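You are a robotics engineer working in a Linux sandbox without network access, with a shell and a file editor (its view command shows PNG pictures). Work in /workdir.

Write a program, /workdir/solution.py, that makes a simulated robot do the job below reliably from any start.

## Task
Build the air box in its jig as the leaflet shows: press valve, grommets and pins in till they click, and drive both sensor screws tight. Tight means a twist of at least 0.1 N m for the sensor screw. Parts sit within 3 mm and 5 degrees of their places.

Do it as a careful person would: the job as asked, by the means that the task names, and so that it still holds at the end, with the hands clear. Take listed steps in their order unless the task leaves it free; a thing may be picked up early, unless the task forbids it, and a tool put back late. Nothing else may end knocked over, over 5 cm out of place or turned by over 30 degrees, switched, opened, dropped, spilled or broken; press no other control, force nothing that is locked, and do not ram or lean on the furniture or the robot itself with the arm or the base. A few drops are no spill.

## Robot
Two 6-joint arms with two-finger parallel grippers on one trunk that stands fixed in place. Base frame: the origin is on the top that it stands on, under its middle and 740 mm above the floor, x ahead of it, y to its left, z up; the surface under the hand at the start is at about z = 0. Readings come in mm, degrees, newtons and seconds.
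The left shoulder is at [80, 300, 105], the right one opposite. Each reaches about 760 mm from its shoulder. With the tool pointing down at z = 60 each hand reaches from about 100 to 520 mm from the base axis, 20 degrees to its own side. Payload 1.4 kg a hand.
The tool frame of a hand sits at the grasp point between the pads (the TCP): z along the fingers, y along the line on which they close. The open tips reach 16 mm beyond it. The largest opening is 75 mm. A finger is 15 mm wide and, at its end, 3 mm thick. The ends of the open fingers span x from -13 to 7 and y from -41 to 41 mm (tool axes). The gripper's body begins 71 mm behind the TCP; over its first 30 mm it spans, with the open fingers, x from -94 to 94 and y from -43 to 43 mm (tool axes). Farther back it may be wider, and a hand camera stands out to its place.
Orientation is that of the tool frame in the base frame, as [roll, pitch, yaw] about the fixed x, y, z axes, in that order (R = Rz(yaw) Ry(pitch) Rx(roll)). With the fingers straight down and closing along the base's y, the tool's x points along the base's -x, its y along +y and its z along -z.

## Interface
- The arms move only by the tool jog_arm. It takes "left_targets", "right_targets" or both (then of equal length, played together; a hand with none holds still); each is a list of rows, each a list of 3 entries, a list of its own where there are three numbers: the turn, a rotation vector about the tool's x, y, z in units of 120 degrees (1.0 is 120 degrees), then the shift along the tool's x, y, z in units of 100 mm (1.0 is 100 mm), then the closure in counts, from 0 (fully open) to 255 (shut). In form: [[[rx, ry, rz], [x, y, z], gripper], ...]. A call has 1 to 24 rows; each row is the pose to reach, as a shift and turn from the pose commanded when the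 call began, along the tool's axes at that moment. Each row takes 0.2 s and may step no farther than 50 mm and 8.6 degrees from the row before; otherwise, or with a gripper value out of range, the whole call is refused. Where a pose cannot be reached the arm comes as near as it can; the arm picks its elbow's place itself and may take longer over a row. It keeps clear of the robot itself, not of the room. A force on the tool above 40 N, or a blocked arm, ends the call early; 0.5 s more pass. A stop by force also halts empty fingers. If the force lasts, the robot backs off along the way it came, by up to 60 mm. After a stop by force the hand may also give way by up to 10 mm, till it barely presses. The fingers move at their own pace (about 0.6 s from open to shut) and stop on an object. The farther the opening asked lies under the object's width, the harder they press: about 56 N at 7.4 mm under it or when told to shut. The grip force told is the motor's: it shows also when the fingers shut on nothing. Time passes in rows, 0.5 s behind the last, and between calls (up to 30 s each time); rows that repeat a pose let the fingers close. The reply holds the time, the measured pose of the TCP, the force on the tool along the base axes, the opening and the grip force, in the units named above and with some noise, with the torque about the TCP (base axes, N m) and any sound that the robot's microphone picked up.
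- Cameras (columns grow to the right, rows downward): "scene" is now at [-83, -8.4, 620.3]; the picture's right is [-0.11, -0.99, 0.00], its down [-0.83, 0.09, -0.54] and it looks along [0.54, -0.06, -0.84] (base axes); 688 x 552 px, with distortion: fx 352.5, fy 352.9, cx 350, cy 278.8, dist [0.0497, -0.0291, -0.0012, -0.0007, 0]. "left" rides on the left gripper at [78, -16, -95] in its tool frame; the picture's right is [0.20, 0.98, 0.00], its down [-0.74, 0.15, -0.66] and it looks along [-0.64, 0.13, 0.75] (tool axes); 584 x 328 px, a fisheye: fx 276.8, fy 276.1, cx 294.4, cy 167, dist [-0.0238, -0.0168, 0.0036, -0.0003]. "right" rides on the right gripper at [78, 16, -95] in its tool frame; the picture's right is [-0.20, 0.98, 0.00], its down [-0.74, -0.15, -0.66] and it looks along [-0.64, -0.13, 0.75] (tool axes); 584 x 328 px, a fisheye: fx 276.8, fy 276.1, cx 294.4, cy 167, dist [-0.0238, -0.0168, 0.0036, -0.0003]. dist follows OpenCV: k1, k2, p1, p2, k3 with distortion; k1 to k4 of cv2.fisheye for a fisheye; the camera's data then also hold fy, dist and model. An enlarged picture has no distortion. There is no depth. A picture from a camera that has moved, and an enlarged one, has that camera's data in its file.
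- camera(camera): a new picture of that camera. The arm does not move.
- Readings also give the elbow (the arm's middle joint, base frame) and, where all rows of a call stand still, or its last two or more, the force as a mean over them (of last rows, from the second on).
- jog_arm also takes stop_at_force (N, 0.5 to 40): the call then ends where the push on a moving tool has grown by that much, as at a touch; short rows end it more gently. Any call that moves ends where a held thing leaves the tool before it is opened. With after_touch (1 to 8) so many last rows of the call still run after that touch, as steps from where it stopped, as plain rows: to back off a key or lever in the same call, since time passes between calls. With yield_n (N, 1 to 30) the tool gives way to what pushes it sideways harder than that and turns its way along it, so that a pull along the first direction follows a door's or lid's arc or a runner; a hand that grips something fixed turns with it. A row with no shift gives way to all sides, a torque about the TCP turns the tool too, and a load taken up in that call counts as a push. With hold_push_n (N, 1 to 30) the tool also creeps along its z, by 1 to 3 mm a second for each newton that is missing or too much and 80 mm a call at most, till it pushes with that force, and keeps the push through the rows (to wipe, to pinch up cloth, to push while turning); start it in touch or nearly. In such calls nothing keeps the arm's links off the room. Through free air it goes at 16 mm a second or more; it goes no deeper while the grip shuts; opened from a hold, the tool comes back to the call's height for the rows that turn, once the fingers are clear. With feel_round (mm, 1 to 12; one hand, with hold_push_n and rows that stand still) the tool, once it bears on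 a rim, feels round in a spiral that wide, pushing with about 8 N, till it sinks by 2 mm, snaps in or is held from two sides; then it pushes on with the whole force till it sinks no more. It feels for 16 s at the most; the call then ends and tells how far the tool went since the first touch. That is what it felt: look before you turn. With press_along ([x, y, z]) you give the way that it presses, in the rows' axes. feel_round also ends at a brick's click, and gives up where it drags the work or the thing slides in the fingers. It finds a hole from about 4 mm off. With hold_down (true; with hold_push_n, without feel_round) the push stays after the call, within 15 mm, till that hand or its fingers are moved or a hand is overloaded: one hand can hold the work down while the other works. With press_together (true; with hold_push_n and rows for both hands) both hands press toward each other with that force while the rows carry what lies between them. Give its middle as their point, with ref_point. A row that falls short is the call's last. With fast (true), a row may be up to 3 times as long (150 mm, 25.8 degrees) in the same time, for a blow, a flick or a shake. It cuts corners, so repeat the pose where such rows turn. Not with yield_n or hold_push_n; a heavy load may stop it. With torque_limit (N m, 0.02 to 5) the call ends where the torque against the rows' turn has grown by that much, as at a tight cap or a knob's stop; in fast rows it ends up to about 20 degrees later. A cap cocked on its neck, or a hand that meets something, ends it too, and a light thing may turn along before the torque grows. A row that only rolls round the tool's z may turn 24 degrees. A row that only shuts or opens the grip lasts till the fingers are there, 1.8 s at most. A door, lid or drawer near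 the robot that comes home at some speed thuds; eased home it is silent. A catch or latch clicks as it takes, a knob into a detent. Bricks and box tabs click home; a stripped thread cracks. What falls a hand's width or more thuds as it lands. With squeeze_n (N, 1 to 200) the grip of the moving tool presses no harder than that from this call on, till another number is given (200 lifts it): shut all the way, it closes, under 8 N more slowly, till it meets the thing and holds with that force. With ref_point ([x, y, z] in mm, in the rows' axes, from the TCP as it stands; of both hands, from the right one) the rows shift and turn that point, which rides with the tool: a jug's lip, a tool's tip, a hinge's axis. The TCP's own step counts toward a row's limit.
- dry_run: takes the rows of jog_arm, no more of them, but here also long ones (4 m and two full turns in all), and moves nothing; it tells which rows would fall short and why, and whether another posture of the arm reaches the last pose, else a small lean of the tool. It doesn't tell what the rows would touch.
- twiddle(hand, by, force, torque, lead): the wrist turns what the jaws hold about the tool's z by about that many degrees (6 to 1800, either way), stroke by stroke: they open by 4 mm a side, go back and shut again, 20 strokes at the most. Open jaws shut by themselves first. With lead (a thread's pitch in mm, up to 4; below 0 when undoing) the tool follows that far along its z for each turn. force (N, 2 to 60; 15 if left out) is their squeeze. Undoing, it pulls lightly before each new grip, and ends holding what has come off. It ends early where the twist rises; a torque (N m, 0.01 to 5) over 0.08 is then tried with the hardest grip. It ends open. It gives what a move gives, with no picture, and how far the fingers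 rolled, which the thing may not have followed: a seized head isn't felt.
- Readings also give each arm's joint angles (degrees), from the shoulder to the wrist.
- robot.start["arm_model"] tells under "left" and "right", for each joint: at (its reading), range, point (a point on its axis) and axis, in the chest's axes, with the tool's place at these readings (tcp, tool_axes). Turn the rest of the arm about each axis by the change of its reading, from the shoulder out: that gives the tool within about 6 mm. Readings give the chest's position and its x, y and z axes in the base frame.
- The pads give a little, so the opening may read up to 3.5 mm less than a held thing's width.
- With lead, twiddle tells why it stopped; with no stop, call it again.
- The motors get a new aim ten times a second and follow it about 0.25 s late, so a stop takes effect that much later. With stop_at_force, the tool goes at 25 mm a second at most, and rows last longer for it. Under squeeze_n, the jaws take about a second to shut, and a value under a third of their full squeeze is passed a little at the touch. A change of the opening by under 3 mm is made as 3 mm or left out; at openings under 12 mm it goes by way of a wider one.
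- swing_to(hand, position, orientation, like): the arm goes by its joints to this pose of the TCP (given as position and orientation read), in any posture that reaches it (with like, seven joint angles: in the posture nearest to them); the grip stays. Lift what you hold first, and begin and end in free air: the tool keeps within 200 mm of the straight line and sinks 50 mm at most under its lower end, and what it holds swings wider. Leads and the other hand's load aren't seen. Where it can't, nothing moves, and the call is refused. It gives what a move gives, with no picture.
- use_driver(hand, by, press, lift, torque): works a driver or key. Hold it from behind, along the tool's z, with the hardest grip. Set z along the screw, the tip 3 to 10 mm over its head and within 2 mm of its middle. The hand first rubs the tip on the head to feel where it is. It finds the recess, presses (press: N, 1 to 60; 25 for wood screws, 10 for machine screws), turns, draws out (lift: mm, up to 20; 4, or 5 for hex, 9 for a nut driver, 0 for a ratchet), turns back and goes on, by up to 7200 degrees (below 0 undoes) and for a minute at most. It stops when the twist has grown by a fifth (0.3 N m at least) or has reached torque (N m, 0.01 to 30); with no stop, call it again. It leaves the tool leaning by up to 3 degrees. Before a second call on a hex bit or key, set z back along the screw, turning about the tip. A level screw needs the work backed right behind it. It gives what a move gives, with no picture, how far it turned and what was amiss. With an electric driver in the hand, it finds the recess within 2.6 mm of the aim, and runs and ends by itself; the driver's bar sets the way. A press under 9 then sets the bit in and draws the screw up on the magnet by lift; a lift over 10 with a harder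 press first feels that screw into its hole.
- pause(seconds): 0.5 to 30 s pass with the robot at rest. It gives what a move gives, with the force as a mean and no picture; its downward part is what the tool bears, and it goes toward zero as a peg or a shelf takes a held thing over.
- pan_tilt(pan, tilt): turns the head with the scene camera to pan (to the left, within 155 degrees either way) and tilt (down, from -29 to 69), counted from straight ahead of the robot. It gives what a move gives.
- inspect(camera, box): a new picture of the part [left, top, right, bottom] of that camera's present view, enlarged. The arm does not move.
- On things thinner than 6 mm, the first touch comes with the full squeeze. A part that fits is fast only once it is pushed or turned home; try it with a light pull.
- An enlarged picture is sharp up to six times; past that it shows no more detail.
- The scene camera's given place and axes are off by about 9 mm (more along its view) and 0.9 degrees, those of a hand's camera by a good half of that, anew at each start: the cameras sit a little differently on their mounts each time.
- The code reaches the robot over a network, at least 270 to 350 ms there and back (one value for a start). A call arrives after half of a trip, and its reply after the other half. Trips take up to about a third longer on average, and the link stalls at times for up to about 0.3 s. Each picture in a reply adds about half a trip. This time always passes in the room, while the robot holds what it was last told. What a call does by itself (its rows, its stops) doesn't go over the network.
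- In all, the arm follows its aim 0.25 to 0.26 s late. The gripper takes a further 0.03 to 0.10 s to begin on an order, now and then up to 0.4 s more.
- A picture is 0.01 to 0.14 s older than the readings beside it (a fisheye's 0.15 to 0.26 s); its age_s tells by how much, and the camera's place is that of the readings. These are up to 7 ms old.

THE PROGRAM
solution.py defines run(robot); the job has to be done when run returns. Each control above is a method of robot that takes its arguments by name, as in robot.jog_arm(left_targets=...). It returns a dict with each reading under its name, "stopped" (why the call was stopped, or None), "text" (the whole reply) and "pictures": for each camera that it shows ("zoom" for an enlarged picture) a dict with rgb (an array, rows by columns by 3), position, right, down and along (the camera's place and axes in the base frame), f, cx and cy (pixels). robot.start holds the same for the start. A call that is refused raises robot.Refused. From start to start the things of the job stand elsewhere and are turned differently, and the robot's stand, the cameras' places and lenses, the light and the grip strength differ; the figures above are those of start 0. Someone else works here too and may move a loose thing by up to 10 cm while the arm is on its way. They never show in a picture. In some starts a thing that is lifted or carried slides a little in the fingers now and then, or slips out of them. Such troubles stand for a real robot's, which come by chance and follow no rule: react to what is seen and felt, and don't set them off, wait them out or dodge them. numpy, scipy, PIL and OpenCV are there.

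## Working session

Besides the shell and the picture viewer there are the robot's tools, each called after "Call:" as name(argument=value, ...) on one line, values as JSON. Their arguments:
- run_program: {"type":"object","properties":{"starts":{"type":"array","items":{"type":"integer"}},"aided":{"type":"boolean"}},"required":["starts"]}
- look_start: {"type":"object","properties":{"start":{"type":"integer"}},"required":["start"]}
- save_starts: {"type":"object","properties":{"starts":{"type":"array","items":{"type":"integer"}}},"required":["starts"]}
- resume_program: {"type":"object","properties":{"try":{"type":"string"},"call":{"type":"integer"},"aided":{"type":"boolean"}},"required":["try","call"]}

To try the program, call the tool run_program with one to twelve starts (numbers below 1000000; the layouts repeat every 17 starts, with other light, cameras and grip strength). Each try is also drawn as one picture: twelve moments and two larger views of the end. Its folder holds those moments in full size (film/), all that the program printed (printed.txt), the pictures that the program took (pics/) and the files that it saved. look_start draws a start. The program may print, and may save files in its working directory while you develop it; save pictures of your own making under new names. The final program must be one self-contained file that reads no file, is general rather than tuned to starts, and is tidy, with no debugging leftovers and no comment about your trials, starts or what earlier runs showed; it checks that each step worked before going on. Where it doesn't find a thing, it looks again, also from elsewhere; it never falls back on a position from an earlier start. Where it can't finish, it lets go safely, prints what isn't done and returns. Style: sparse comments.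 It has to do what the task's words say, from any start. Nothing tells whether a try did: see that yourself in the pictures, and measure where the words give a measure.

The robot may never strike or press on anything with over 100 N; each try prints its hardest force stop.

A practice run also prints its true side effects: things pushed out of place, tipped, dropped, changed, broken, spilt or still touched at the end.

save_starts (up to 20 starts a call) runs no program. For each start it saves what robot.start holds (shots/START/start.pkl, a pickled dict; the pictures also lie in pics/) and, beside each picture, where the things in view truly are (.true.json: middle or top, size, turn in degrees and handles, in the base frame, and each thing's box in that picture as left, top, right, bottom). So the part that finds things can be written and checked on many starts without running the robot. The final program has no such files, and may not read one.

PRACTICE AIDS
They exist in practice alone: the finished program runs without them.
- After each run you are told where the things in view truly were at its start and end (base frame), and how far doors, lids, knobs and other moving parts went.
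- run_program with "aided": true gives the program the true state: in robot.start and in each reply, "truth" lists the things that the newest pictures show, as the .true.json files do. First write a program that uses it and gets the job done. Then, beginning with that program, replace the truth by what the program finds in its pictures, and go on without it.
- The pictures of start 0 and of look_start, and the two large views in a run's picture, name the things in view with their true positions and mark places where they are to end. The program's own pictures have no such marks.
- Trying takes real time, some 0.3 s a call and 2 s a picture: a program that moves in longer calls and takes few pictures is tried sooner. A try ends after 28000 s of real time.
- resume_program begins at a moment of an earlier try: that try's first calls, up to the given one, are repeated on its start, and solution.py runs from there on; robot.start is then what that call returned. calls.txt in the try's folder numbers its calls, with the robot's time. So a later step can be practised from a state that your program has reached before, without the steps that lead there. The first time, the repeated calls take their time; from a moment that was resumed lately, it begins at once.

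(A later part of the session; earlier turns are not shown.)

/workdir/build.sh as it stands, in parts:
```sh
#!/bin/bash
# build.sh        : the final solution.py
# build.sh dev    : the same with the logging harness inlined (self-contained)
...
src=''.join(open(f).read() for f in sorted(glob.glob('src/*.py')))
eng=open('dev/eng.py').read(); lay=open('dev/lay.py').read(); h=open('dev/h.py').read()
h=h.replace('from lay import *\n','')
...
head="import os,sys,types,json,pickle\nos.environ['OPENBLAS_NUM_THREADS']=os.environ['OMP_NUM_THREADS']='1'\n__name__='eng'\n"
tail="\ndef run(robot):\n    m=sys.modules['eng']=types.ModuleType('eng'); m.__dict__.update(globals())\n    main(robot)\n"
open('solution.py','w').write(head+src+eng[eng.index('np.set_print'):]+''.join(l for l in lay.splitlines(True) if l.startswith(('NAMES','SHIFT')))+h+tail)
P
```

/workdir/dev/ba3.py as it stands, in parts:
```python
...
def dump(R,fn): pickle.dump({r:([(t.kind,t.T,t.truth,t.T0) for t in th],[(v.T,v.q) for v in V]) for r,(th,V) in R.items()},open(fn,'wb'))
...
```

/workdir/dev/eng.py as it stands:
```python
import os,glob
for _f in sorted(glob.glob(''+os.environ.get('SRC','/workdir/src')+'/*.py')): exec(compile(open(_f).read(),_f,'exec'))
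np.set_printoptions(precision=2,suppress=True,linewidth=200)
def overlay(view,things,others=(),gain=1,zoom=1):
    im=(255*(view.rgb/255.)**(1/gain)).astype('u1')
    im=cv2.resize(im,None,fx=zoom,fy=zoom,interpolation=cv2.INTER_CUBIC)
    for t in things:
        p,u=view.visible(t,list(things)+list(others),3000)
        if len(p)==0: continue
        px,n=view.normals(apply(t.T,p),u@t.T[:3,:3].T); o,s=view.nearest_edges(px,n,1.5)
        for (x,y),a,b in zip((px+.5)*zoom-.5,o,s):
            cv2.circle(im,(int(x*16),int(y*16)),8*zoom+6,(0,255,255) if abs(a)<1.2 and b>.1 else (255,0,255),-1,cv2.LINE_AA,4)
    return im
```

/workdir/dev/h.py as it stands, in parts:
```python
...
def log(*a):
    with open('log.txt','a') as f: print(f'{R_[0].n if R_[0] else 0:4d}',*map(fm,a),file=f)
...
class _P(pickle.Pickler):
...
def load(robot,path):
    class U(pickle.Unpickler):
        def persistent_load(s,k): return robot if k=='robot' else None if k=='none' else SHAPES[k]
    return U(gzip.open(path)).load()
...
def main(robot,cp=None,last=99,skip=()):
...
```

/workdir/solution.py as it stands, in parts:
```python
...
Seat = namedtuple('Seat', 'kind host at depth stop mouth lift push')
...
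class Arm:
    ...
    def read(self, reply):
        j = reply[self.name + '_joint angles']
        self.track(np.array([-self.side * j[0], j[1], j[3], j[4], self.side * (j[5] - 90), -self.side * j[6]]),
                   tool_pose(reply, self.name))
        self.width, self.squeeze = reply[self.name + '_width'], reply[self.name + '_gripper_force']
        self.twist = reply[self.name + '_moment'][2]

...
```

Call:
run_program(starts=[204,205,206,207,208,211,213,214,216,217,218,220], aided=true)

```text
start 204: the program ran to its end; ended at 339 s after 169 calls; force stops 0; side effects: none; picture: runs/040_start204/film.png
truly, at the start (base frame, mm): compact housing middle [482.0, 195.0, 35.0], turned -90.0 degrees; panel filter middle [528.0, -109.0, 29.0], turned -89.0 degrees; compact cover middle [487.0, -422.0, 39.0], turned -98.0 degrees; plug-in sensor middle [190.0, -193.0, 24.0], turned -86.0 degrees; drain valve middle [319.0, -26.0, 21.0], turned -154.0 degrees; mount grommet middle [475.0, -13.0, 11.0], turned 75.0 degrees; mount grommet middle [89.0, 7.0, 11.0], turned -38.0 degrees; mount grommet middle [109.0, 159.0, 11.0], turned 82.0 degrees; locking pin middle [279.0, 29.0, 20.0], turned 41.0 degrees; locking pin middle [230.0, 165.0, 8.0], turned 93.0 degrees; locking pin middle [329.0, 382.0, 8.0], turned 110.0 degrees; locking pin middle [370.0, 110.0, 8.0], turned 27.0 degrees; sensor screw middle [460.0, -265.0, 4.0], turned 12.0 degrees; stubby screwdriver middle [296.0, -455.0, 66.0], turned -87.0 degrees; notebook middle [700.0, 400.0, 7.0], turned -81.0 degrees; leaflet middle [742.0, -65.0, 133.0], turned -93.0 degrees
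truly, at the end (base frame, mm): compact housing middle [337.0, -99.0, 47.0], turned -90.0 degrees; panel filter middle [528.0, -109.0, 29.0], turned -89.0 degrees; compact cover middle [487.0, -422.0, 39.0], turned -98.0 degrees; plug-in sensor middle [190.0, -193.0, 24.0], turned -86.0 degrees; drain valve middle [156.0, -536.0, 9.0], turned 101.0 degrees; mount grommet middle [475.0, -13.0, 11.0], turned 75.0 degrees; mount grommet middle [89.0, 7.0, 11.0], turned -38.0 degrees; mount grommet middle [109.0, 159.0, 11.0], turned 82.0 degrees; locking pin middle [177.0, -42.0, 8.0], turned -45.0 degrees; locking pin middle [230.0, 165.0, 8.0], turned 93.0 degrees; locking pin middle [329.0, 382.0, 8.0], turned 110.0 degrees; locking pin middle [370.0, 110.0, 8.0], turned 27.0 degrees; sensor screw middle [173.0, -413.0, 4.0], turned -73.0 degrees; stubby screwdriver middle [296.0, -455.0, 66.0], turned -87.0 degrees; leaflet middle [742.0, -65.0, 133.0], turned -93.0 degrees

start 205: the program ran to its end; ended at 329 s after 157 calls; force stops 0; side effects: none; picture: runs/040_start205/film.png
truly, at the start (base frame, mm): compact housing middle [482.0, 195.0, 35.0], turned -90.0 degrees; panel filter middle [514.0, -132.0, 29.0], turned 68.0 degrees; compact cover middle [454.0, -428.0, 39.0], turned 79.0 degrees; plug-in sensor middle [330.0, -126.0, 36.0], turned -165.0 degrees; drain valve middle [276.0, 373.0, 9.0], turned 174.0 degrees; mount grommet middle [359.0, 419.0, 11.0], turned 132.0 degrees; mount grommet middle [210.0, -49.0, 11.0], turned 166.0 degrees; mount grommet middle [160.0, 245.0, 11.0], turned 89.0 degrees; locking pin middle [216.0, 281.0, 8.0], turned -131.0 degrees; locking pin middle [181.0, 125.0, 8.0], turned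 -150.0 degrees; locking pin middle [391.0, 365.0, 8.0], turned -14.0 degrees; locking pin middle [266.0, -12.0, 20.0], turned 132.0 degrees; sensor screw middle [301.0, -262.0, 4.0], turned -98.0 degrees; sensor screw middle [208.0, -161.0, 4.0], turned 46.0 degrees; stubby screwdriver middle [296.0, -455.0, 66.0], turned -87.0 degrees; notebook middle [700.0, 400.0, 7.0], turned -81.0 degrees
truly, at the end (base frame, mm): compact housing middle [337.0, -99.0, 47.0], turned -90.0 degrees; panel filter middle [514.0, -132.0, 29.0], turned 68.0 degrees; compact cover middle [454.0, -428.0, 39.0], turned 79.0 degrees; plug-in sensor middle [170.0, -523.0, 24.0], turned 90.0 degrees; drain valve middle [276.0, 373.0, 9.0], turned 174.0 degrees; mount grommet middle [359.0, 419.0, 11.0], turned 132.0 degrees; mount grommet middle [210.0, -49.0, 11.0], turned 166.0 degrees; mount grommet middle [160.0, 245.0, 11.0], turned 89.0 degrees; locking pin middle [216.0, 281.0, 8.0], turned -131.0 degrees; locking pin middle [181.0, 125.0, 8.0], turned -150.0 degrees; locking pin middle [391.0, 365.0, 8.0], turned -14.0 degrees; locking pin middle [259.0, -574.0, 8.0], turned -135.0 degrees; sensor screw middle [301.0, -262.0, 4.0], turned -98.0 degrees; sensor screw middle [208.0, -161.0, 4.0], turned 46.0 degrees; stubby screwdriver middle [296.0, -455.0, 66.0], turned -87.0 degrees; leaflet middle [739.0, -126.0, 133.0], turned -95.0 degrees

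start 206: the program ran to its end; ended at 361 s after 180 calls; force stops 0; side effects: none; picture: runs/040_start206/film.png
truly, at the start (base frame, mm): compact housing middle [482.0, 95.0, 35.0], turned -90.0 degrees; panel filter middle [515.0, -200.0, 29.0], turned 173.0 degrees; compact cover middle [495.0, -563.0, 39.0], turned 176.0 degrees; plug-in sensor middle [255.0, -156.0, 36.0], turned 83.0 degrees; drain valve middle [351.0, -34.0, 9.0], turned -47.0 degrees; mount grommet middle [85.0, 87.0, 11.0], turned -66.0 degrees; mount grommet middle [85.0, -2.0, 11.0], turned 173.0 degrees; mount grommet middle [118.0, -54.0, 11.0], turned -170.0 degrees; locking pin middle [164.0, -137.0, 8.0], turned -137.0 degrees; locking pin middle [228.0, 25.0, 8.0], turned 67.0 degrees; locking pin middle [222.0, -58.0, 8.0], turned 67.0 degrees; locking pin middle [326.0, -192.0, 20.0], turned 152.0 degrees; sensor screw middle [380.0, -196.0, 16.0], turned -28.0 degrees; sensor screw middle [189.0, -327.0, 4.0], turned -174.0 degrees; stubby screwdriver middle [296.0, -555.0, 66.0], turned -87.0 degrees; notebook middle [700.0, 300.0, 7.0], turned -81.0 degrees
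truly, at the end (base frame, mm): compact housing middle [337.0, -200.0, 47.0], turned -90.0 degrees; panel filter middle [160.0, -574.0, 29.0], turned 90.0 degrees; compact cover middle [495.0, -563.0, 39.0], turned 176.0 degrees; plug-in sensor middle [163.0, 23.0, 24.0], turned 180.0 degrees; drain valve middle [351.0, -34.0, 9.0], turned -47.0 degrees; mount grommet middle [85.0, 87.0, 11.0], turned -66.0 degrees; mount grommet middle [85.0, -2.0, 11.0], turned 173.0 degrees; mount grommet middle [118.0, -54.0, 11.0], turned -170.0 degrees; locking pin middle [164.0, -137.0, 8.0], turned -137.0 degrees; locking pin middle [228.0, 25.0, 8.0], turned 67.0 degrees; locking pin middle [222.0, -58.0, 8.0], turned 67.0 degrees; locking pin middle [412.0, -421.0, 8.0], turned 45.0 degrees; sensor screw middle [190.0, -27.0, 4.0], turned -2.0 degrees; sensor screw middle [189.0, -327.0, 4.0], turned -174.0 degrees; stubby screwdriver middle [296.0, -555.0, 66.0], turned -87.0 degrees; leaflet middle [737.0, -125.0, 133.0], turned -87.0 degrees

start 207: the program ran to its end; ended at 361 s after 180 calls; force stops 0; side effects: none; picture: runs/040_start207/film.png
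truly, at the start (base frame, mm): compact housing middle [458.0, 609.0, 35.0], turned 89.0 degrees; panel filter middle [517.0, 338.0, 29.0], turned -2.0 degrees; compact cover middle [454.0, -1.0, 39.0], turned -94.0 degrees; plug-in sensor middle [179.0, 213.0, 24.0], turned 157.0 degrees; drain valve middle [381.0, 277.0, 21.0], turned -65.0 degrees; mount grommet middle [252.0, 752.0, 11.0], turned 124.0 degrees; mount grommet middle [189.0, 635.0, 11.0], turned 139.0 degrees; mount grommet middle [120.0, 442.0, 11.0], turned 22.0 degrees; locking pin middle [183.0, 724.0, 8.0], turned -14.0 degrees; locking pin middle [193.0, 687.0, 8.0], turned 35.0 degrees; locking pin middle [213.0, 334.0, 8.0], turned -169.0 degrees; locking pin middle [295.0, 321.0, 20.0], turned -145.0 degrees; sensor screw middle [168.0, 50.0, 4.0], turned -116.0 degrees; sensor screw middle [204.0, 162.0, 4.0], turned 132.0 degrees; stubby screwdriver middle [296.0, -55.0, 66.0], turned -87.0 degrees; leaflet middle [737.0, 324.0, 133.0], turned -93.0 degrees
truly, at the end (base frame, mm): compact housing middle [337.0, 300.0, 47.0], turned -90.0 degrees; panel filter middle [538.0, 360.0, 29.0], turned -2.0 degrees; compact cover middle [454.0, -1.0, 39.0], turned -94.0 degrees; plug-in sensor middle [179.0, 213.0, 24.0], turned 157.0 degrees; drain valve middle [167.0, 526.0, 9.0], turned -34.0 degrees; locking pin middle [149.0, 584.0, 8.0], turned 90.0 degrees; locking pin middle [205.0, 67.0, 8.0], turned -45.0 degrees; sensor screw middle [168.0, 50.0, 4.0], turned -116.0 degrees; sensor screw middle [204.0, 162.0, 4.0], turned 132.0 degrees; stubby screwdriver middle [296.0, -55.0, 66.0], turned -87.0 degrees; leaflet middle [737.0, 324.0, 133.0], turned -93.0 degrees

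start 208: the program ran to its end; ended at 321 s after 171 calls; force stops 0; side effects: none; picture: runs/040_start208/film.png
truly, at the start (base frame, mm): compact housing middle [482.0, -5.0, 35.0], turned -90.0 degrees; panel filter middle [521.0, -332.0, 29.0], turned 114.0 degrees; compact cover middle [526.0, -672.0, 39.0], turned 87.0 degrees; plug-in sensor middle [189.0, -457.0, 24.0], turned 150.0 degrees; drain valve middle [361.0, -138.0, 9.0], turned 144.0 degrees; mount grommet middle [323.0, -297.0, 23.0], turned 156.0 degrees; mount grommet middle [374.0, -37.0, 13.0], turned -148.0 degrees; mount grommet middle [105.0, -1.0, 11.0], turned 124.0 degrees; locking pin middle [369.0, -89.0, 8.0], turned -47.0 degrees; locking pin middle [224.0, -86.0, 8.0], turned 56.0 degrees; locking pin middle [212.0, -145.0, 8.0], turned -23.0 degrees; locking pin middle [268.0, 132.0, 8.0], turned -146.0 degrees; sensor screw middle [323.0, -415.0, 16.0], turned -72.0 degrees; sensor screw middle [200.0, -395.0, 4.0], turned 164.0 degrees; notebook middle [700.0, 200.0, 7.0], turned -81.0 degrees; leaflet middle [739.0, -237.0, 133.0], turned -92.0 degrees
truly, at the end (base frame, mm): compact housing middle [337.0, -299.0, 47.0], turned -90.0 degrees; panel filter middle [519.0, -391.0, 29.0], turned 114.0 degrees; compact cover middle [526.0, -672.0, 39.0], turned 87.0 degrees; plug-in sensor middle [189.0, -457.0, 24.0], turned 150.0 degrees; drain valve middle [361.0, -138.0, 9.0], turned 144.0 degrees; mount grommet middle [179.0, -14.0, 11.0], turned -129.0 degrees; mount grommet middle [374.0, -37.0, 13.0], turned -148.0 degrees; mount grommet middle [105.0, -1.0, 11.0], turned 124.0 degrees; locking pin middle [369.0, -89.0, 8.0], turned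 -47.0 degrees; locking pin middle [224.0, -86.0, 8.0], turned 56.0 degrees; locking pin middle [212.0, -145.0, 8.0], turned -23.0 degrees; locking pin middle [268.0, 132.0, 8.0], turned -146.0 degrees; sensor screw middle [180.0, -65.0, 4.0], turned 96.0 degrees; sensor screw middle [200.0, -395.0, 4.0], turned 164.0 degrees; leaflet middle [739.0, -237.0, 133.0], turned -92.0 degrees

start 211: the program ran to its end; ended at 393 s after 203 calls; force stops 0; side effects: none; picture: runs/040_start211/film.png
truly, at the start (base frame, mm): compact housing middle [452.0, 248.0, 35.0], turned 94.0 degrees; panel filter middle [518.0, -160.0, 29.0], turned -89.0 degrees; compact cover middle [505.0, -455.0, 39.0], turned -91.0 degrees; plug-in sensor middle [133.0, -25.0, 11.0], turned 81.0 degrees; drain valve middle [577.0, 119.0, 9.0], turned -88.0 degrees; mount grommet middle [150.0, 75.0, 11.0], turned 132.0 degrees; mount grommet middle [156.0, 219.0, 11.0], turned 159.0 degrees; mount grommet middle [185.0, -10.0, 11.0], turned -174.0 degrees; locking pin middle [298.0, -42.0, 20.0], turned -52.0 degrees; locking pin middle [225.0, 132.0, 8.0], turned -90.0 degrees; locking pin middle [319.0, -114.0, 20.0], turned 167.0 degrees; locking pin middle [517.0, 19.0, 8.0], turned 87.0 degrees; sensor screw middle [304.0, -151.0, 16.0], turned -30.0 degrees; sensor screw middle [174.0, -195.0, 4.0], turned -154.0 degrees; stubby screwdriver middle [296.0, -455.0, 66.0], turned -87.0 degrees; notebook middle [700.0, 400.0, 7.0], turned -81.0 degrees
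truly, at the end (base frame, mm): compact housing middle [337.0, -100.0, 47.0], turned -90.0 degrees; panel filter middle [518.0, -160.0, 29.0], turned -89.0 degrees; compact cover middle [505.0, -455.0, 39.0], turned -91.0 degrees; plug-in sensor middle [184.0, -79.0, 24.0], turned 0.0 degrees; drain valve middle [577.0, 119.0, 9.0], turned -88.0 degrees; mount grommet middle [150.0, 75.0, 11.0], turned 132.0 degrees; mount grommet middle [156.0, 219.0, 11.0], turned 159.0 degrees; mount grommet middle [185.0, -10.0, 11.0], turned -174.0 degrees; locking pin middle [197.0, 86.0, 8.0], turned -180.0 degrees; locking pin middle [225.0, 132.0, 8.0], turned -90.0 degrees; locking pin middle [184.0, 41.0, 8.0], turned -134.0 degrees; locking pin middle [517.0, 19.0, 8.0], turned 87.0 degrees; sensor screw middle [147.0, 31.0, 4.0], turned -137.0 degrees; sensor screw middle [174.0, -195.0, 4.0], turned -154.0 degrees; stubby screwdriver middle [296.0, -455.0, 66.0], turned -87.0 degrees; leaflet middle [750.0, -118.0, 133.0], turned -90.0 degrees

start 213: the program ran to its end; ended at 493 s after 250 calls; force stops 0; side effects: none; picture: runs/040_start213/film.png
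truly, at the start (base frame, mm): compact housing middle [432.0, 145.0, 35.0], turned -90.0 degrees; panel filter middle [486.0, -272.0, 29.0], turned 104.0 degrees; compact cover middle [437.0, -510.0, 39.0], turned 168.0 degrees; plug-in sensor middle [265.0, -173.0, 36.0], turned 124.0 degrees; drain valve middle [237.0, -41.0, 21.0], turned -110.0 degrees; mount grommet middle [329.0, 334.0, 11.0], turned 8.0 degrees; mount grommet middle [476.0, -117.0, 11.0], turned 174.0 degrees; mount grommet middle [70.0, 133.0, 11.0], turned -34.0 degrees; locking pin middle [304.0, -73.0, 20.0], turned 176.0 degrees; locking pin middle [143.0, 1.0, 8.0], turned 9.0 degrees; locking pin middle [470.0, -19.0, 8.0], turned -175.0 degrees; locking pin middle [342.0, -22.0, 20.0], turned -17.0 degrees; sensor screw middle [272.0, -109.0, 16.0], turned 44.0 degrees; sensor screw middle [180.0, -234.0, 4.0], turned -110.0 degrees; stubby screwdriver middle [246.0, -505.0, 66.0], turned -87.0 degrees; notebook middle [650.0, 350.0, 7.0], turned -81.0 degrees
truly, at the end (base frame, mm): compact housing middle [287.0, -150.0, 47.0], turned -90.0 degrees; panel filter middle [486.0, -272.0, 29.0], turned 104.0 degrees; compact cover middle [437.0, -510.0, 39.0], turned 168.0 degrees; plug-in sensor middle [176.0, -622.0, 24.0], turned 90.0 degrees; drain valve middle [147.0, -535.0, 9.0], turned -169.0 degrees; mount grommet middle [329.0, 334.0, 11.0], turned 8.0 degrees; mount grommet middle [476.0, -117.0, 11.0], turned 174.0 degrees; mount grommet middle [70.0, 133.0, 11.0], turned -34.0 degrees; locking pin middle [363.0, -358.0, 8.0], turned 90.0 degrees; locking pin middle [143.0, 1.0, 8.0], turned 9.0 degrees; locking pin middle [470.0, -19.0, 8.0], turned -175.0 degrees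; locking pin middle [348.0, -399.0, 8.0], turned -90.0 degrees; sensor screw middle [131.0, -586.0, 4.0], turned -138.0 degrees; sensor screw middle [139.0, -497.0, 4.0], turned 130.0 degrees; stubby screwdriver middle [246.0, -505.0, 66.0], turned -87.0 degrees; leaflet middle [698.0, -138.0, 133.0], turned -89.0 degrees

start 214: the program ran to its end; ended at 423 s after 201 calls; force stops 0; side effects: none; picture: runs/040_start214/film.png
truly, at the start (base frame, mm): compact housing middle [464.0, 220.0, 35.0], turned -92.0 degrees; panel filter middle [527.0, -58.0, 29.0], turned -180.0 degrees; compact cover middle [506.0, -460.0, 39.0], turned -165.0 degrees; plug-in sensor middle [299.0, -159.0, 36.0], turned 6.0 degrees; drain valve middle [288.0, -91.0, 21.0], turned 94.0 degrees; mount grommet middle [321.0, 409.0, 11.0], turned 59.0 degrees; mount grommet middle [379.0, -2.0, 23.0], turned -74.0 degrees; mount grommet middle [226.0, 58.0, 11.0], turned 172.0 degrees; locking pin middle [223.0, 344.0, 8.0], turned -147.0 degrees; locking pin middle [222.0, 220.0, 8.0], turned -18.0 degrees; locking pin middle [200.0, 257.0, 8.0], turned 96.0 degrees; locking pin middle [274.0, 334.0, 8.0], turned -16.0 degrees; sensor screw middle [111.0, -7.0, 4.0], turned 100.0 degrees; sensor screw middle [431.0, -288.0, 4.0], turned 133.0 degrees; stubby screwdriver middle [296.0, -455.0, 66.0], turned -87.0 degrees; notebook middle [700.0, 400.0, 7.0], turned -81.0 degrees
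truly, at the end (base frame, mm): compact housing middle [337.0, -100.0, 47.0], turned -90.0 degrees; panel filter middle [231.0, -597.0, 29.0], turned 135.0 degrees; compact cover middle [506.0, -460.0, 39.0], turned -165.0 degrees; plug-in sensor middle [191.0, -13.0, 24.0], turned 0.0 degrees; drain valve middle [399.0, -334.0, 9.0], turned 78.0 degrees; mount grommet middle [321.0, 409.0, 11.0], turned 59.0 degrees; mount grommet middle [109.0, -640.0, 11.0], turned 152.0 degrees; mount grommet middle [226.0, 58.0, 11.0], turned 172.0 degrees; locking pin middle [223.0, 344.0, 8.0], turned -147.0 degrees; locking pin middle [222.0, 220.0, 8.0], turned -18.0 degrees; locking pin middle [200.0, 257.0, 8.0], turned 96.0 degrees; locking pin middle [274.0, 334.0, 8.0], turned -16.0 degrees; sensor screw middle [111.0, -7.0, 4.0], turned 100.0 degrees; stubby screwdriver middle [296.0, -455.0, 66.0], turned -87.0 degrees; leaflet middle [752.0, -83.0, 133.0], turned -89.0 degrees

start 216: the program ran to its end; ended at 399 s after 215 calls; force stops 0; side effects: none; picture: runs/040_start216/film.png
truly, at the start (base frame, mm): compact housing middle [447.0, 120.0, 35.0], turned -91.0 degrees; panel filter middle [518.0, -220.0, 29.0], turned -6.0 degrees; compact cover middle [502.0, -550.0, 39.0], turned -84.0 degrees; plug-in sensor middle [140.0, -458.0, 24.0], turned 85.0 degrees; drain valve middle [320.0, -144.0, 21.0], turned 31.0 degrees; mount grommet middle [216.0, 173.0, 11.0], turned -100.0 degrees; mount grommet middle [183.0, -136.0, 11.0], turned -141.0 degrees; mount grommet middle [608.0, -64.0, 11.0], turned -78.0 degrees; locking pin middle [197.0, 240.0, 8.0], turned 179.0 degrees; locking pin middle [304.0, -96.0, 20.0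], turned -98.0 degrees; locking pin middle [464.0, -75.0, 8.0], turned 127.0 degrees; locking pin middle [172.0, 93.0, 8.0], turned 41.0 degrees; sensor screw middle [353.0, -206.0, 16.0], turned 153.0 degrees; sensor screw middle [220.0, -354.0, 4.0], turned 37.0 degrees; stubby screwdriver middle [296.0, -555.0, 66.0], turned -87.0 degrees; notebook middle [700.0, 300.0, 7.0], turned -81.0 degrees
truly, at the end (base frame, mm): compact housing middle [337.0, -199.0, 47.0], turned -90.0 degrees; panel filter middle [165.0, -22.0, 29.0], turned 90.0 degrees; compact cover middle [502.0, -550.0, 39.0], turned -84.0 degrees; plug-in sensor middle [140.0, -458.0, 24.0], turned 85.0 degrees; mount grommet middle [216.0, 173.0, 11.0], turned -100.0 degrees; mount grommet middle [183.0, -136.0, 11.0], turned -141.0 degrees; mount grommet middle [608.0, -64.0, 11.0], turned -78.0 degrees; locking pin middle [197.0, 240.0, 8.0], turned 179.0 degrees; locking pin middle [464.0, -75.0, 8.0], turned 127.0 degrees; locking pin middle [172.0, 93.0, 8.0], turned 41.0 degrees; sensor screw middle [220.0, -354.0, 4.0], turned 37.0 degrees; leaflet middle [748.0, -163.0, 133.0], turned -92.0 degrees
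Setback: no room for the hand at the pin

start 217: the program ran to its end; ended at 457 s after 223 calls; force stops 0; side effects: none; picture: runs/040_start217/film.png
truly, at the start (base frame, mm): compact housing middle [482.0, 195.0, 35.0], turned -90.0 degrees; panel filter middle [517.0, -162.0, 29.0], turned 82.0 degrees; compact cover middle [526.0, -473.0, 39.0], turned -169.0 degrees; plug-in sensor middle [165.0, -127.0, 24.0], turned -71.0 degrees; drain valve middle [388.0, 261.0, 9.0], turned -101.0 degrees; mount grommet middle [151.0, 185.0, 11.0], turned 99.0 degrees; mount grommet middle [163.0, -44.0, 11.0], turned 39.0 degrees; mount grommet middle [332.0, -169.0, 23.0], turned -129.0 degrees; locking pin middle [255.0, 373.0, 8.0], turned -13.0 degrees; locking pin middle [335.0, -36.0, 20.0], turned -48.0 degrees; locking pin middle [203.0, 119.0, 8.0], turned 93.0 degrees; locking pin middle [257.0, 8.0, 20.0], turned -144.0 degrees; sensor screw middle [248.0, -234.0, 16.0], turned 68.0 degrees; sensor screw middle [419.0, -323.0, 4.0], turned -136.0 degrees; stubby screwdriver middle [296.0, -455.0, 66.0], turned -87.0 degrees; notebook middle [700.0, 400.0, 7.0], turned -81.0 degrees
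truly, at the end (base frame, mm): compact housing middle [336.0, -100.0, 47.0], turned -90.0 degrees; panel filter middle [517.0, -162.0, 29.0], turned 82.0 degrees; compact cover middle [526.0, -473.0, 39.0], turned -169.0 degrees; plug-in sensor middle [165.0, -127.0, 24.0], turned -71.0 degrees; drain valve middle [388.0, 261.0, 9.0], turned -101.0 degrees; mount grommet middle [151.0, 185.0, 11.0], turned 99.0 degrees; mount grommet middle [163.0, -44.0, 11.0], turned 39.0 degrees; mount grommet middle [152.0, -530.0, 11.0], turned 141.0 degrees; locking pin middle [255.0, 373.0, 8.0], turned -13.0 degrees; locking pin middle [217.0, -591.0, 8.0], turned -45.0 degrees; locking pin middle [203.0, 119.0, 8.0], turned 93.0 degrees; locking pin middle [138.0, -626.0, 8.0], turned 0.0 degrees; sensor screw middle [111.0, -576.0, 4.0], turned -49.0 degrees; sensor screw middle [419.0, -323.0, 4.0], turned -136.0 degrees; stubby screwdriver middle [296.0, -455.0, 66.0], turned -87.0 degrees; leaflet middle [727.0, -61.0, 133.0], turned -86.0 degrees

start 218: the program ran to its end; ended at 458 s after 243 calls; force stops 0; side effects: none; picture: runs/040_start218/film.png
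truly, at the start (base frame, mm): compact housing middle [482.0, 195.0, 35.0], turned -90.0 degrees; panel filter middle [513.0, -154.0, 29.0], turned -93.0 degrees; compact cover middle [499.0, -482.0, 39.0], turned -32.0 degrees; plug-in sensor middle [119.0, -136.0, 24.0], turned 166.0 degrees; drain valve middle [302.0, -154.0, 21.0], turned -66.0 degrees; mount grommet middle [203.0, 141.0, 11.0], turned -168.0 degrees; mount grommet middle [382.0, -28.0, 23.0], turned 28.0 degrees; locking pin middle [259.0, 74.0, 8.0], turned 130.0 degrees; locking pin middle [334.0, 69.0, 8.0], turned -103.0 degrees; locking pin middle [167.0, 229.0, 8.0], turned 84.0 degrees; locking pin middle [371.0, -150.0, 20.0], turned 25.0 degrees; sensor screw middle [297.0, -21.0, 16.0], turned 123.0 degrees; sensor screw middle [163.0, -33.0, 4.0], turned -77.0 degrees; stubby screwdriver middle [296.0, -455.0, 66.0], turned -87.0 degrees; notebook middle [700.0, 400.0, 7.0], turned -81.0 degrees; leaflet middle [704.0, -75.0, 133.0], turned -89.0 degrees
truly, at the end (base frame, mm): compact housing middle [337.0, -101.0, 47.0], turned -90.0 degrees; panel filter middle [513.0, -154.0, 29.0], turned -93.0 degrees; compact cover middle [499.0, -482.0, 39.0], turned -32.0 degrees; plug-in sensor middle [119.0, -136.0, 24.0], turned 166.0 degrees; drain valve middle [192.0, 0.0, 9.0], turned -67.0 degrees; mount grommet middle [203.0, 141.0, 11.0], turned -168.0 degrees; mount grommet middle [156.0, 45.0, 11.0], turned 12.0 degrees; locking pin middle [259.0, 74.0, 8.0], turned 130.0 degrees; locking pin middle [334.0, 69.0, 8.0], turned -103.0 degrees; locking pin middle [167.0, 229.0, 8.0], turned 84.0 degrees; locking pin middle [156.0, -539.0, 8.0], turned -90.0 degrees; sensor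 screw middle [171.0, -90.0, 4.0], turned 7.0 degrees; sensor screw middle [163.0, -33.0, 4.0], turned -77.0 degrees; leaflet middle [704.0, -75.0, 133.0], turned -89.0 degrees; stubby screwdriver middle [296.0, -455.0, 66.0], turned -87.0 degrees
Setback: the screw is not where it was

start 220: the program ran to its end; ended at 443 s after 226 calls; force stops 0; side effects: none; picture: runs/040_start220/film.png
truly, at the start (base frame, mm): compact housing middle [461.0, 115.0, 35.0], turned -89.0 degrees; panel filter middle [551.0, -144.0, 29.0], turned -84.0 degrees; compact cover middle [493.0, -443.0, 39.0], turned 114.0 degrees; plug-in sensor middle [420.0, -211.0, 36.0], turned -88.0 degrees; drain valve middle [199.0, 53.0, 9.0], turned -11.0 degrees; mount grommet middle [56.0, 109.0, 11.0], turned 52.0 degrees; mount grommet middle [126.0, -147.0, 11.0], turned 5.0 degrees; mount grommet middle [168.0, 233.0, 11.0], turned -28.0 degrees; locking pin middle [438.0, -70.0, 8.0], turned 111.0 degrees; locking pin middle [299.0, -31.0, 8.0], turned 163.0 degrees; locking pin middle [290.0, -208.0, 20.0], turned 161.0 degrees; locking pin middle [287.0, -125.0, 20.0], turned 178.0 degrees; sensor screw middle [209.0, -389.0, 4.0], turned 137.0 degrees; sensor screw middle [156.0, -255.0, 4.0], turned 160.0 degrees; stubby screwdriver middle [296.0, -555.0, 66.0], turned -87.0 degrees; notebook middle [700.0, 300.0, 7.0], turned -81.0 degrees
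truly, at the end (base frame, mm): compact housing middle [337.0, -200.0, 47.0], turned -90.0 degrees; panel filter middle [552.0, -144.0, 29.0], turned -83.0 degrees; compact cover middle [493.0, -443.0, 39.0], turned 114.0 degrees; drain valve middle [199.0, 53.0, 9.0], turned -11.0 degrees; mount grommet middle [56.0, 109.0, 11.0], turned 52.0 degrees; mount grommet middle [126.0, -147.0, 11.0], turned 5.0 degrees; mount grommet middle [168.0, 233.0, 11.0], turned -28.0 degrees; locking pin middle [438.0, -70.0, 8.0], turned 111.0 degrees; locking pin middle [299.0, -31.0, 8.0], turned 163.0 degrees; locking pin middle [168.0, -516.0, 8.0], turned 135.0 degrees; locking pin middle [185.0, -19.0, 8.0], turned -45.0 degrees; sensor screw middle [209.0, -389.0, 4.0], turned 137.0 degrees; sensor screw middle [262.0, 431.0, 4.0], turned -96.0 degrees; stubby screwdriver middle [296.0, -555.0, 66.0], turned -87.0 degrees; leaflet middle [747.0, -200.0, 133.0], turned -88.0 degrees
Setback: the sensor is not where it was
```

```bash
cd /workdir; tail -22 runs/040_start204/log.txt | cut -c1-200; for d in runs/040_*; do echo $d $(tail -2 $d/log.txt | cut -c1-150); done
```

```text
 151       locate l [-0.5 0.0 0.0 0.0 0.0 -0.0] jig0.71 rac0.78 fil0.77
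 151   insert housing tilt 0
 155     grip [-0.3 -0.0 -0.7 -0.1 -0.0 -0.5] sup 0.72 w 3.60 TRUE-est [-3.5 -0.2 -0.8] tilt 2/2 dyaw 0
 155       locate l [-1.9 0.1 -0.5 0.1 0.1 -0.0] jig0.76 cov0.72
 157     grip [-0.0 -0.1 -0.0 0.1 -0.1 -0.0] sup 0.73 w 3.60 TRUE-est [-0.3 -0.4 -0.1] tilt 1/1 dyaw -0
 157       locate l [0.1 -0.1 -0.3 0.0 -0.0 -0.0] jig0.79 cov0.62
 157   feel_way 1 ray [0.1 -0.8 -0.6] lean 15
 160       settle 0.52
 163     cant [-1.6 0.5 6.1] [-0.3 0.3 -0.1]  TRUE-est [0.5 0.4 0.8] tilt 0/1 dyaw 0
 164    felt [0.7 0.1 1.1] P 1.00 err [-0.1 0.1 0.1]
 164   feel_way -> True False
 169       locate l [-0.2 -0.5 0.0 0.1 -0.1 0.3] jig1.00 sta0.88 cov0.66 fil0.71
 169     gauge housing True [1.0 0.4 -0.6 0.2 0.2 0.2] sup 0.77 TRUE-est [-1.0 0.7 0.4] tilt 0/0 dyaw -0
 169 CRASH Traceback (most recent call last):
  File "solution.py", line 2813, in main
    checkpoint(robot,job,i)
    ~~~~~~~~~~^^^^^^^^^^^^^
  File "solution.py", line 2799, in checkpoint
    with gzip.open(f'cp/{i}.pkl','wb',1) as f: _P(f).dump((job,robot.n))
                                               ~~~~~~~~~~^^^^^^^^^^^^^^^
_pickle.PicklingError: Can't pickle <class '<run_path>.Seat'>: import of module '<run_path>' failed

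runs/040_start204 _pickle.PicklingError: Can't pickle <class '<run_path>.Seat'>: import of module '<run_path>' failed
runs/040_start205 _pickle.PicklingError: Can't pickle <class '<run_path>.Seat'>: import of module '<run_path>' failed
runs/040_start206 _pickle.PicklingError: Can't pickle <class '<run_path>.Seat'>: import of module '<run_path>' failed
runs/040_start207 _pickle.PicklingError: Can't pickle <class '<run_path>.Seat'>: import of module '<run_path>' failed
runs/040_start208 _pickle.PicklingError: Can't pickle <class '<run_path>.Seat'>: import of module '<run_path>' failed
runs/040_start211 _pickle.PicklingError: Can't pickle <class '<run_path>.Seat'>: import of module '<run_path>' failed
runs/040_start213 _pickle.PicklingError: Can't pickle <class '<run_path>.Seat'>: import of module '<run_path>' failed
runs/040_start214 _pickle.PicklingError: Can't pickle <class '<run_path>.Seat'>: import of module '<run_path>' failed
runs/040_start216 _pickle.PicklingError: Can't pickle <class '<run_path>.Seat'>: import of module '<run_path>' failed
runs/040_start217 _pickle.PicklingError: Can't pickle <class '<run_path>.Seat'>: import of module '<run_path>' failed
runs/040_start218 _pickle.PicklingError: Can't pickle <class '<run_path>.Seat'>: import of module '<run_path>' failed
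runs/040_start220 _pickle.PicklingError: Can't pickle <class '<run_path>.Seat'>: import of module '<run_path>' failed
```

```bash
cd /workdir; python3 - <<'E'
s=open('build.sh').read()
s=s.replace("m.__dict__.update(globals())\\n    main(robot)","m.__dict__.update(globals())\\n    Seat.__module__='eng'\\n    main(robot)")
open('build.sh','w').write(s)
h=open('dev/h.py').read()
h=h.replace("    with gzip.open(f'cp/{i}.pkl','wb',1) as f: _P(f).dump((job,robot.n))","    try:\n        with gzip.open(f'cp/{i}.pkl','wb',1) as f: _P(f).dump((job,robot.n))\n    except Exception as e: log('no checkpoint',e)")
open('dev/h.py','w').write(h)
E
./build.sh dev; tail -5 solution.py; grep -n namedtuple src/*.py
cd /tmp/t1 && rm -rf cp log.txt && cat > t.py <<'E'
import pickle,time,runpy
g=runpy.run_path('/workdir/solution.py')
G=g['run'].__globals__
class R:
    start=pickle.load(open('/workdir/shots/0/start.pkl','rb'))
    class Refused(Exception): pass
    def __getattr__(s,n):
        def f(**k): raise KeyboardInterrupt('x')
        return f
init=G['Job'].__init__
def i2(s,r): init(s,r); s.tried.add(G['SEATS'][0])
G['Job'].__init__=i2
g['run'](R())
E
python3 t.py; head -3 log.txt | cut -c1-150; ls -la cp; cd /workdir; for d in runs/040_*; do grep -h "!!" $d/log.txt | sed "s|^|$d |"; done; grep -h "STEP 1" runs/040_*/log.txt | head -3
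```

```text
def run(robot):
    m=sys.modules['eng']=types.ModuleType('eng'); m.__dict__.update(globals())
    Seat.__module__='eng'
    main(robot)
src/a_geom.py:5:from collections import namedtuple
src/c_models.py:20:Seat = namedtuple('Seat', 'kind host at depth stop mouth lift push')
   0 STEP 0 find the parts robot 0s real 0s cpu 1s mem 105
   0   recover
   1 CRASH ^^^^^^^^^^^^^
total 1676
drwxr-xr-x 2 agent agent    4096 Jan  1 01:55 .
drwxr-xr-x 3 agent agent    4096 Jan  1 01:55 ..
-rw-r--r-- 1 agent agent 1707804 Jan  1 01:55 0.pkl
runs/040_start216  122 !! Setback: no room for the hand at the pin
runs/040_start218   57 !! Setback: the screw is not where it was
runs/040_start220   95 !! Setback: the sensor is not where it was
  77 STEP 1 fit the housing robot 141s real 289s cpu 42s mem 288
  67 STEP 1 fit the housing robot 134s real 290s cpu 52s mem 306
  67 STEP 1 fit the housing robot 132s real 273s cpu 43s mem 318
```

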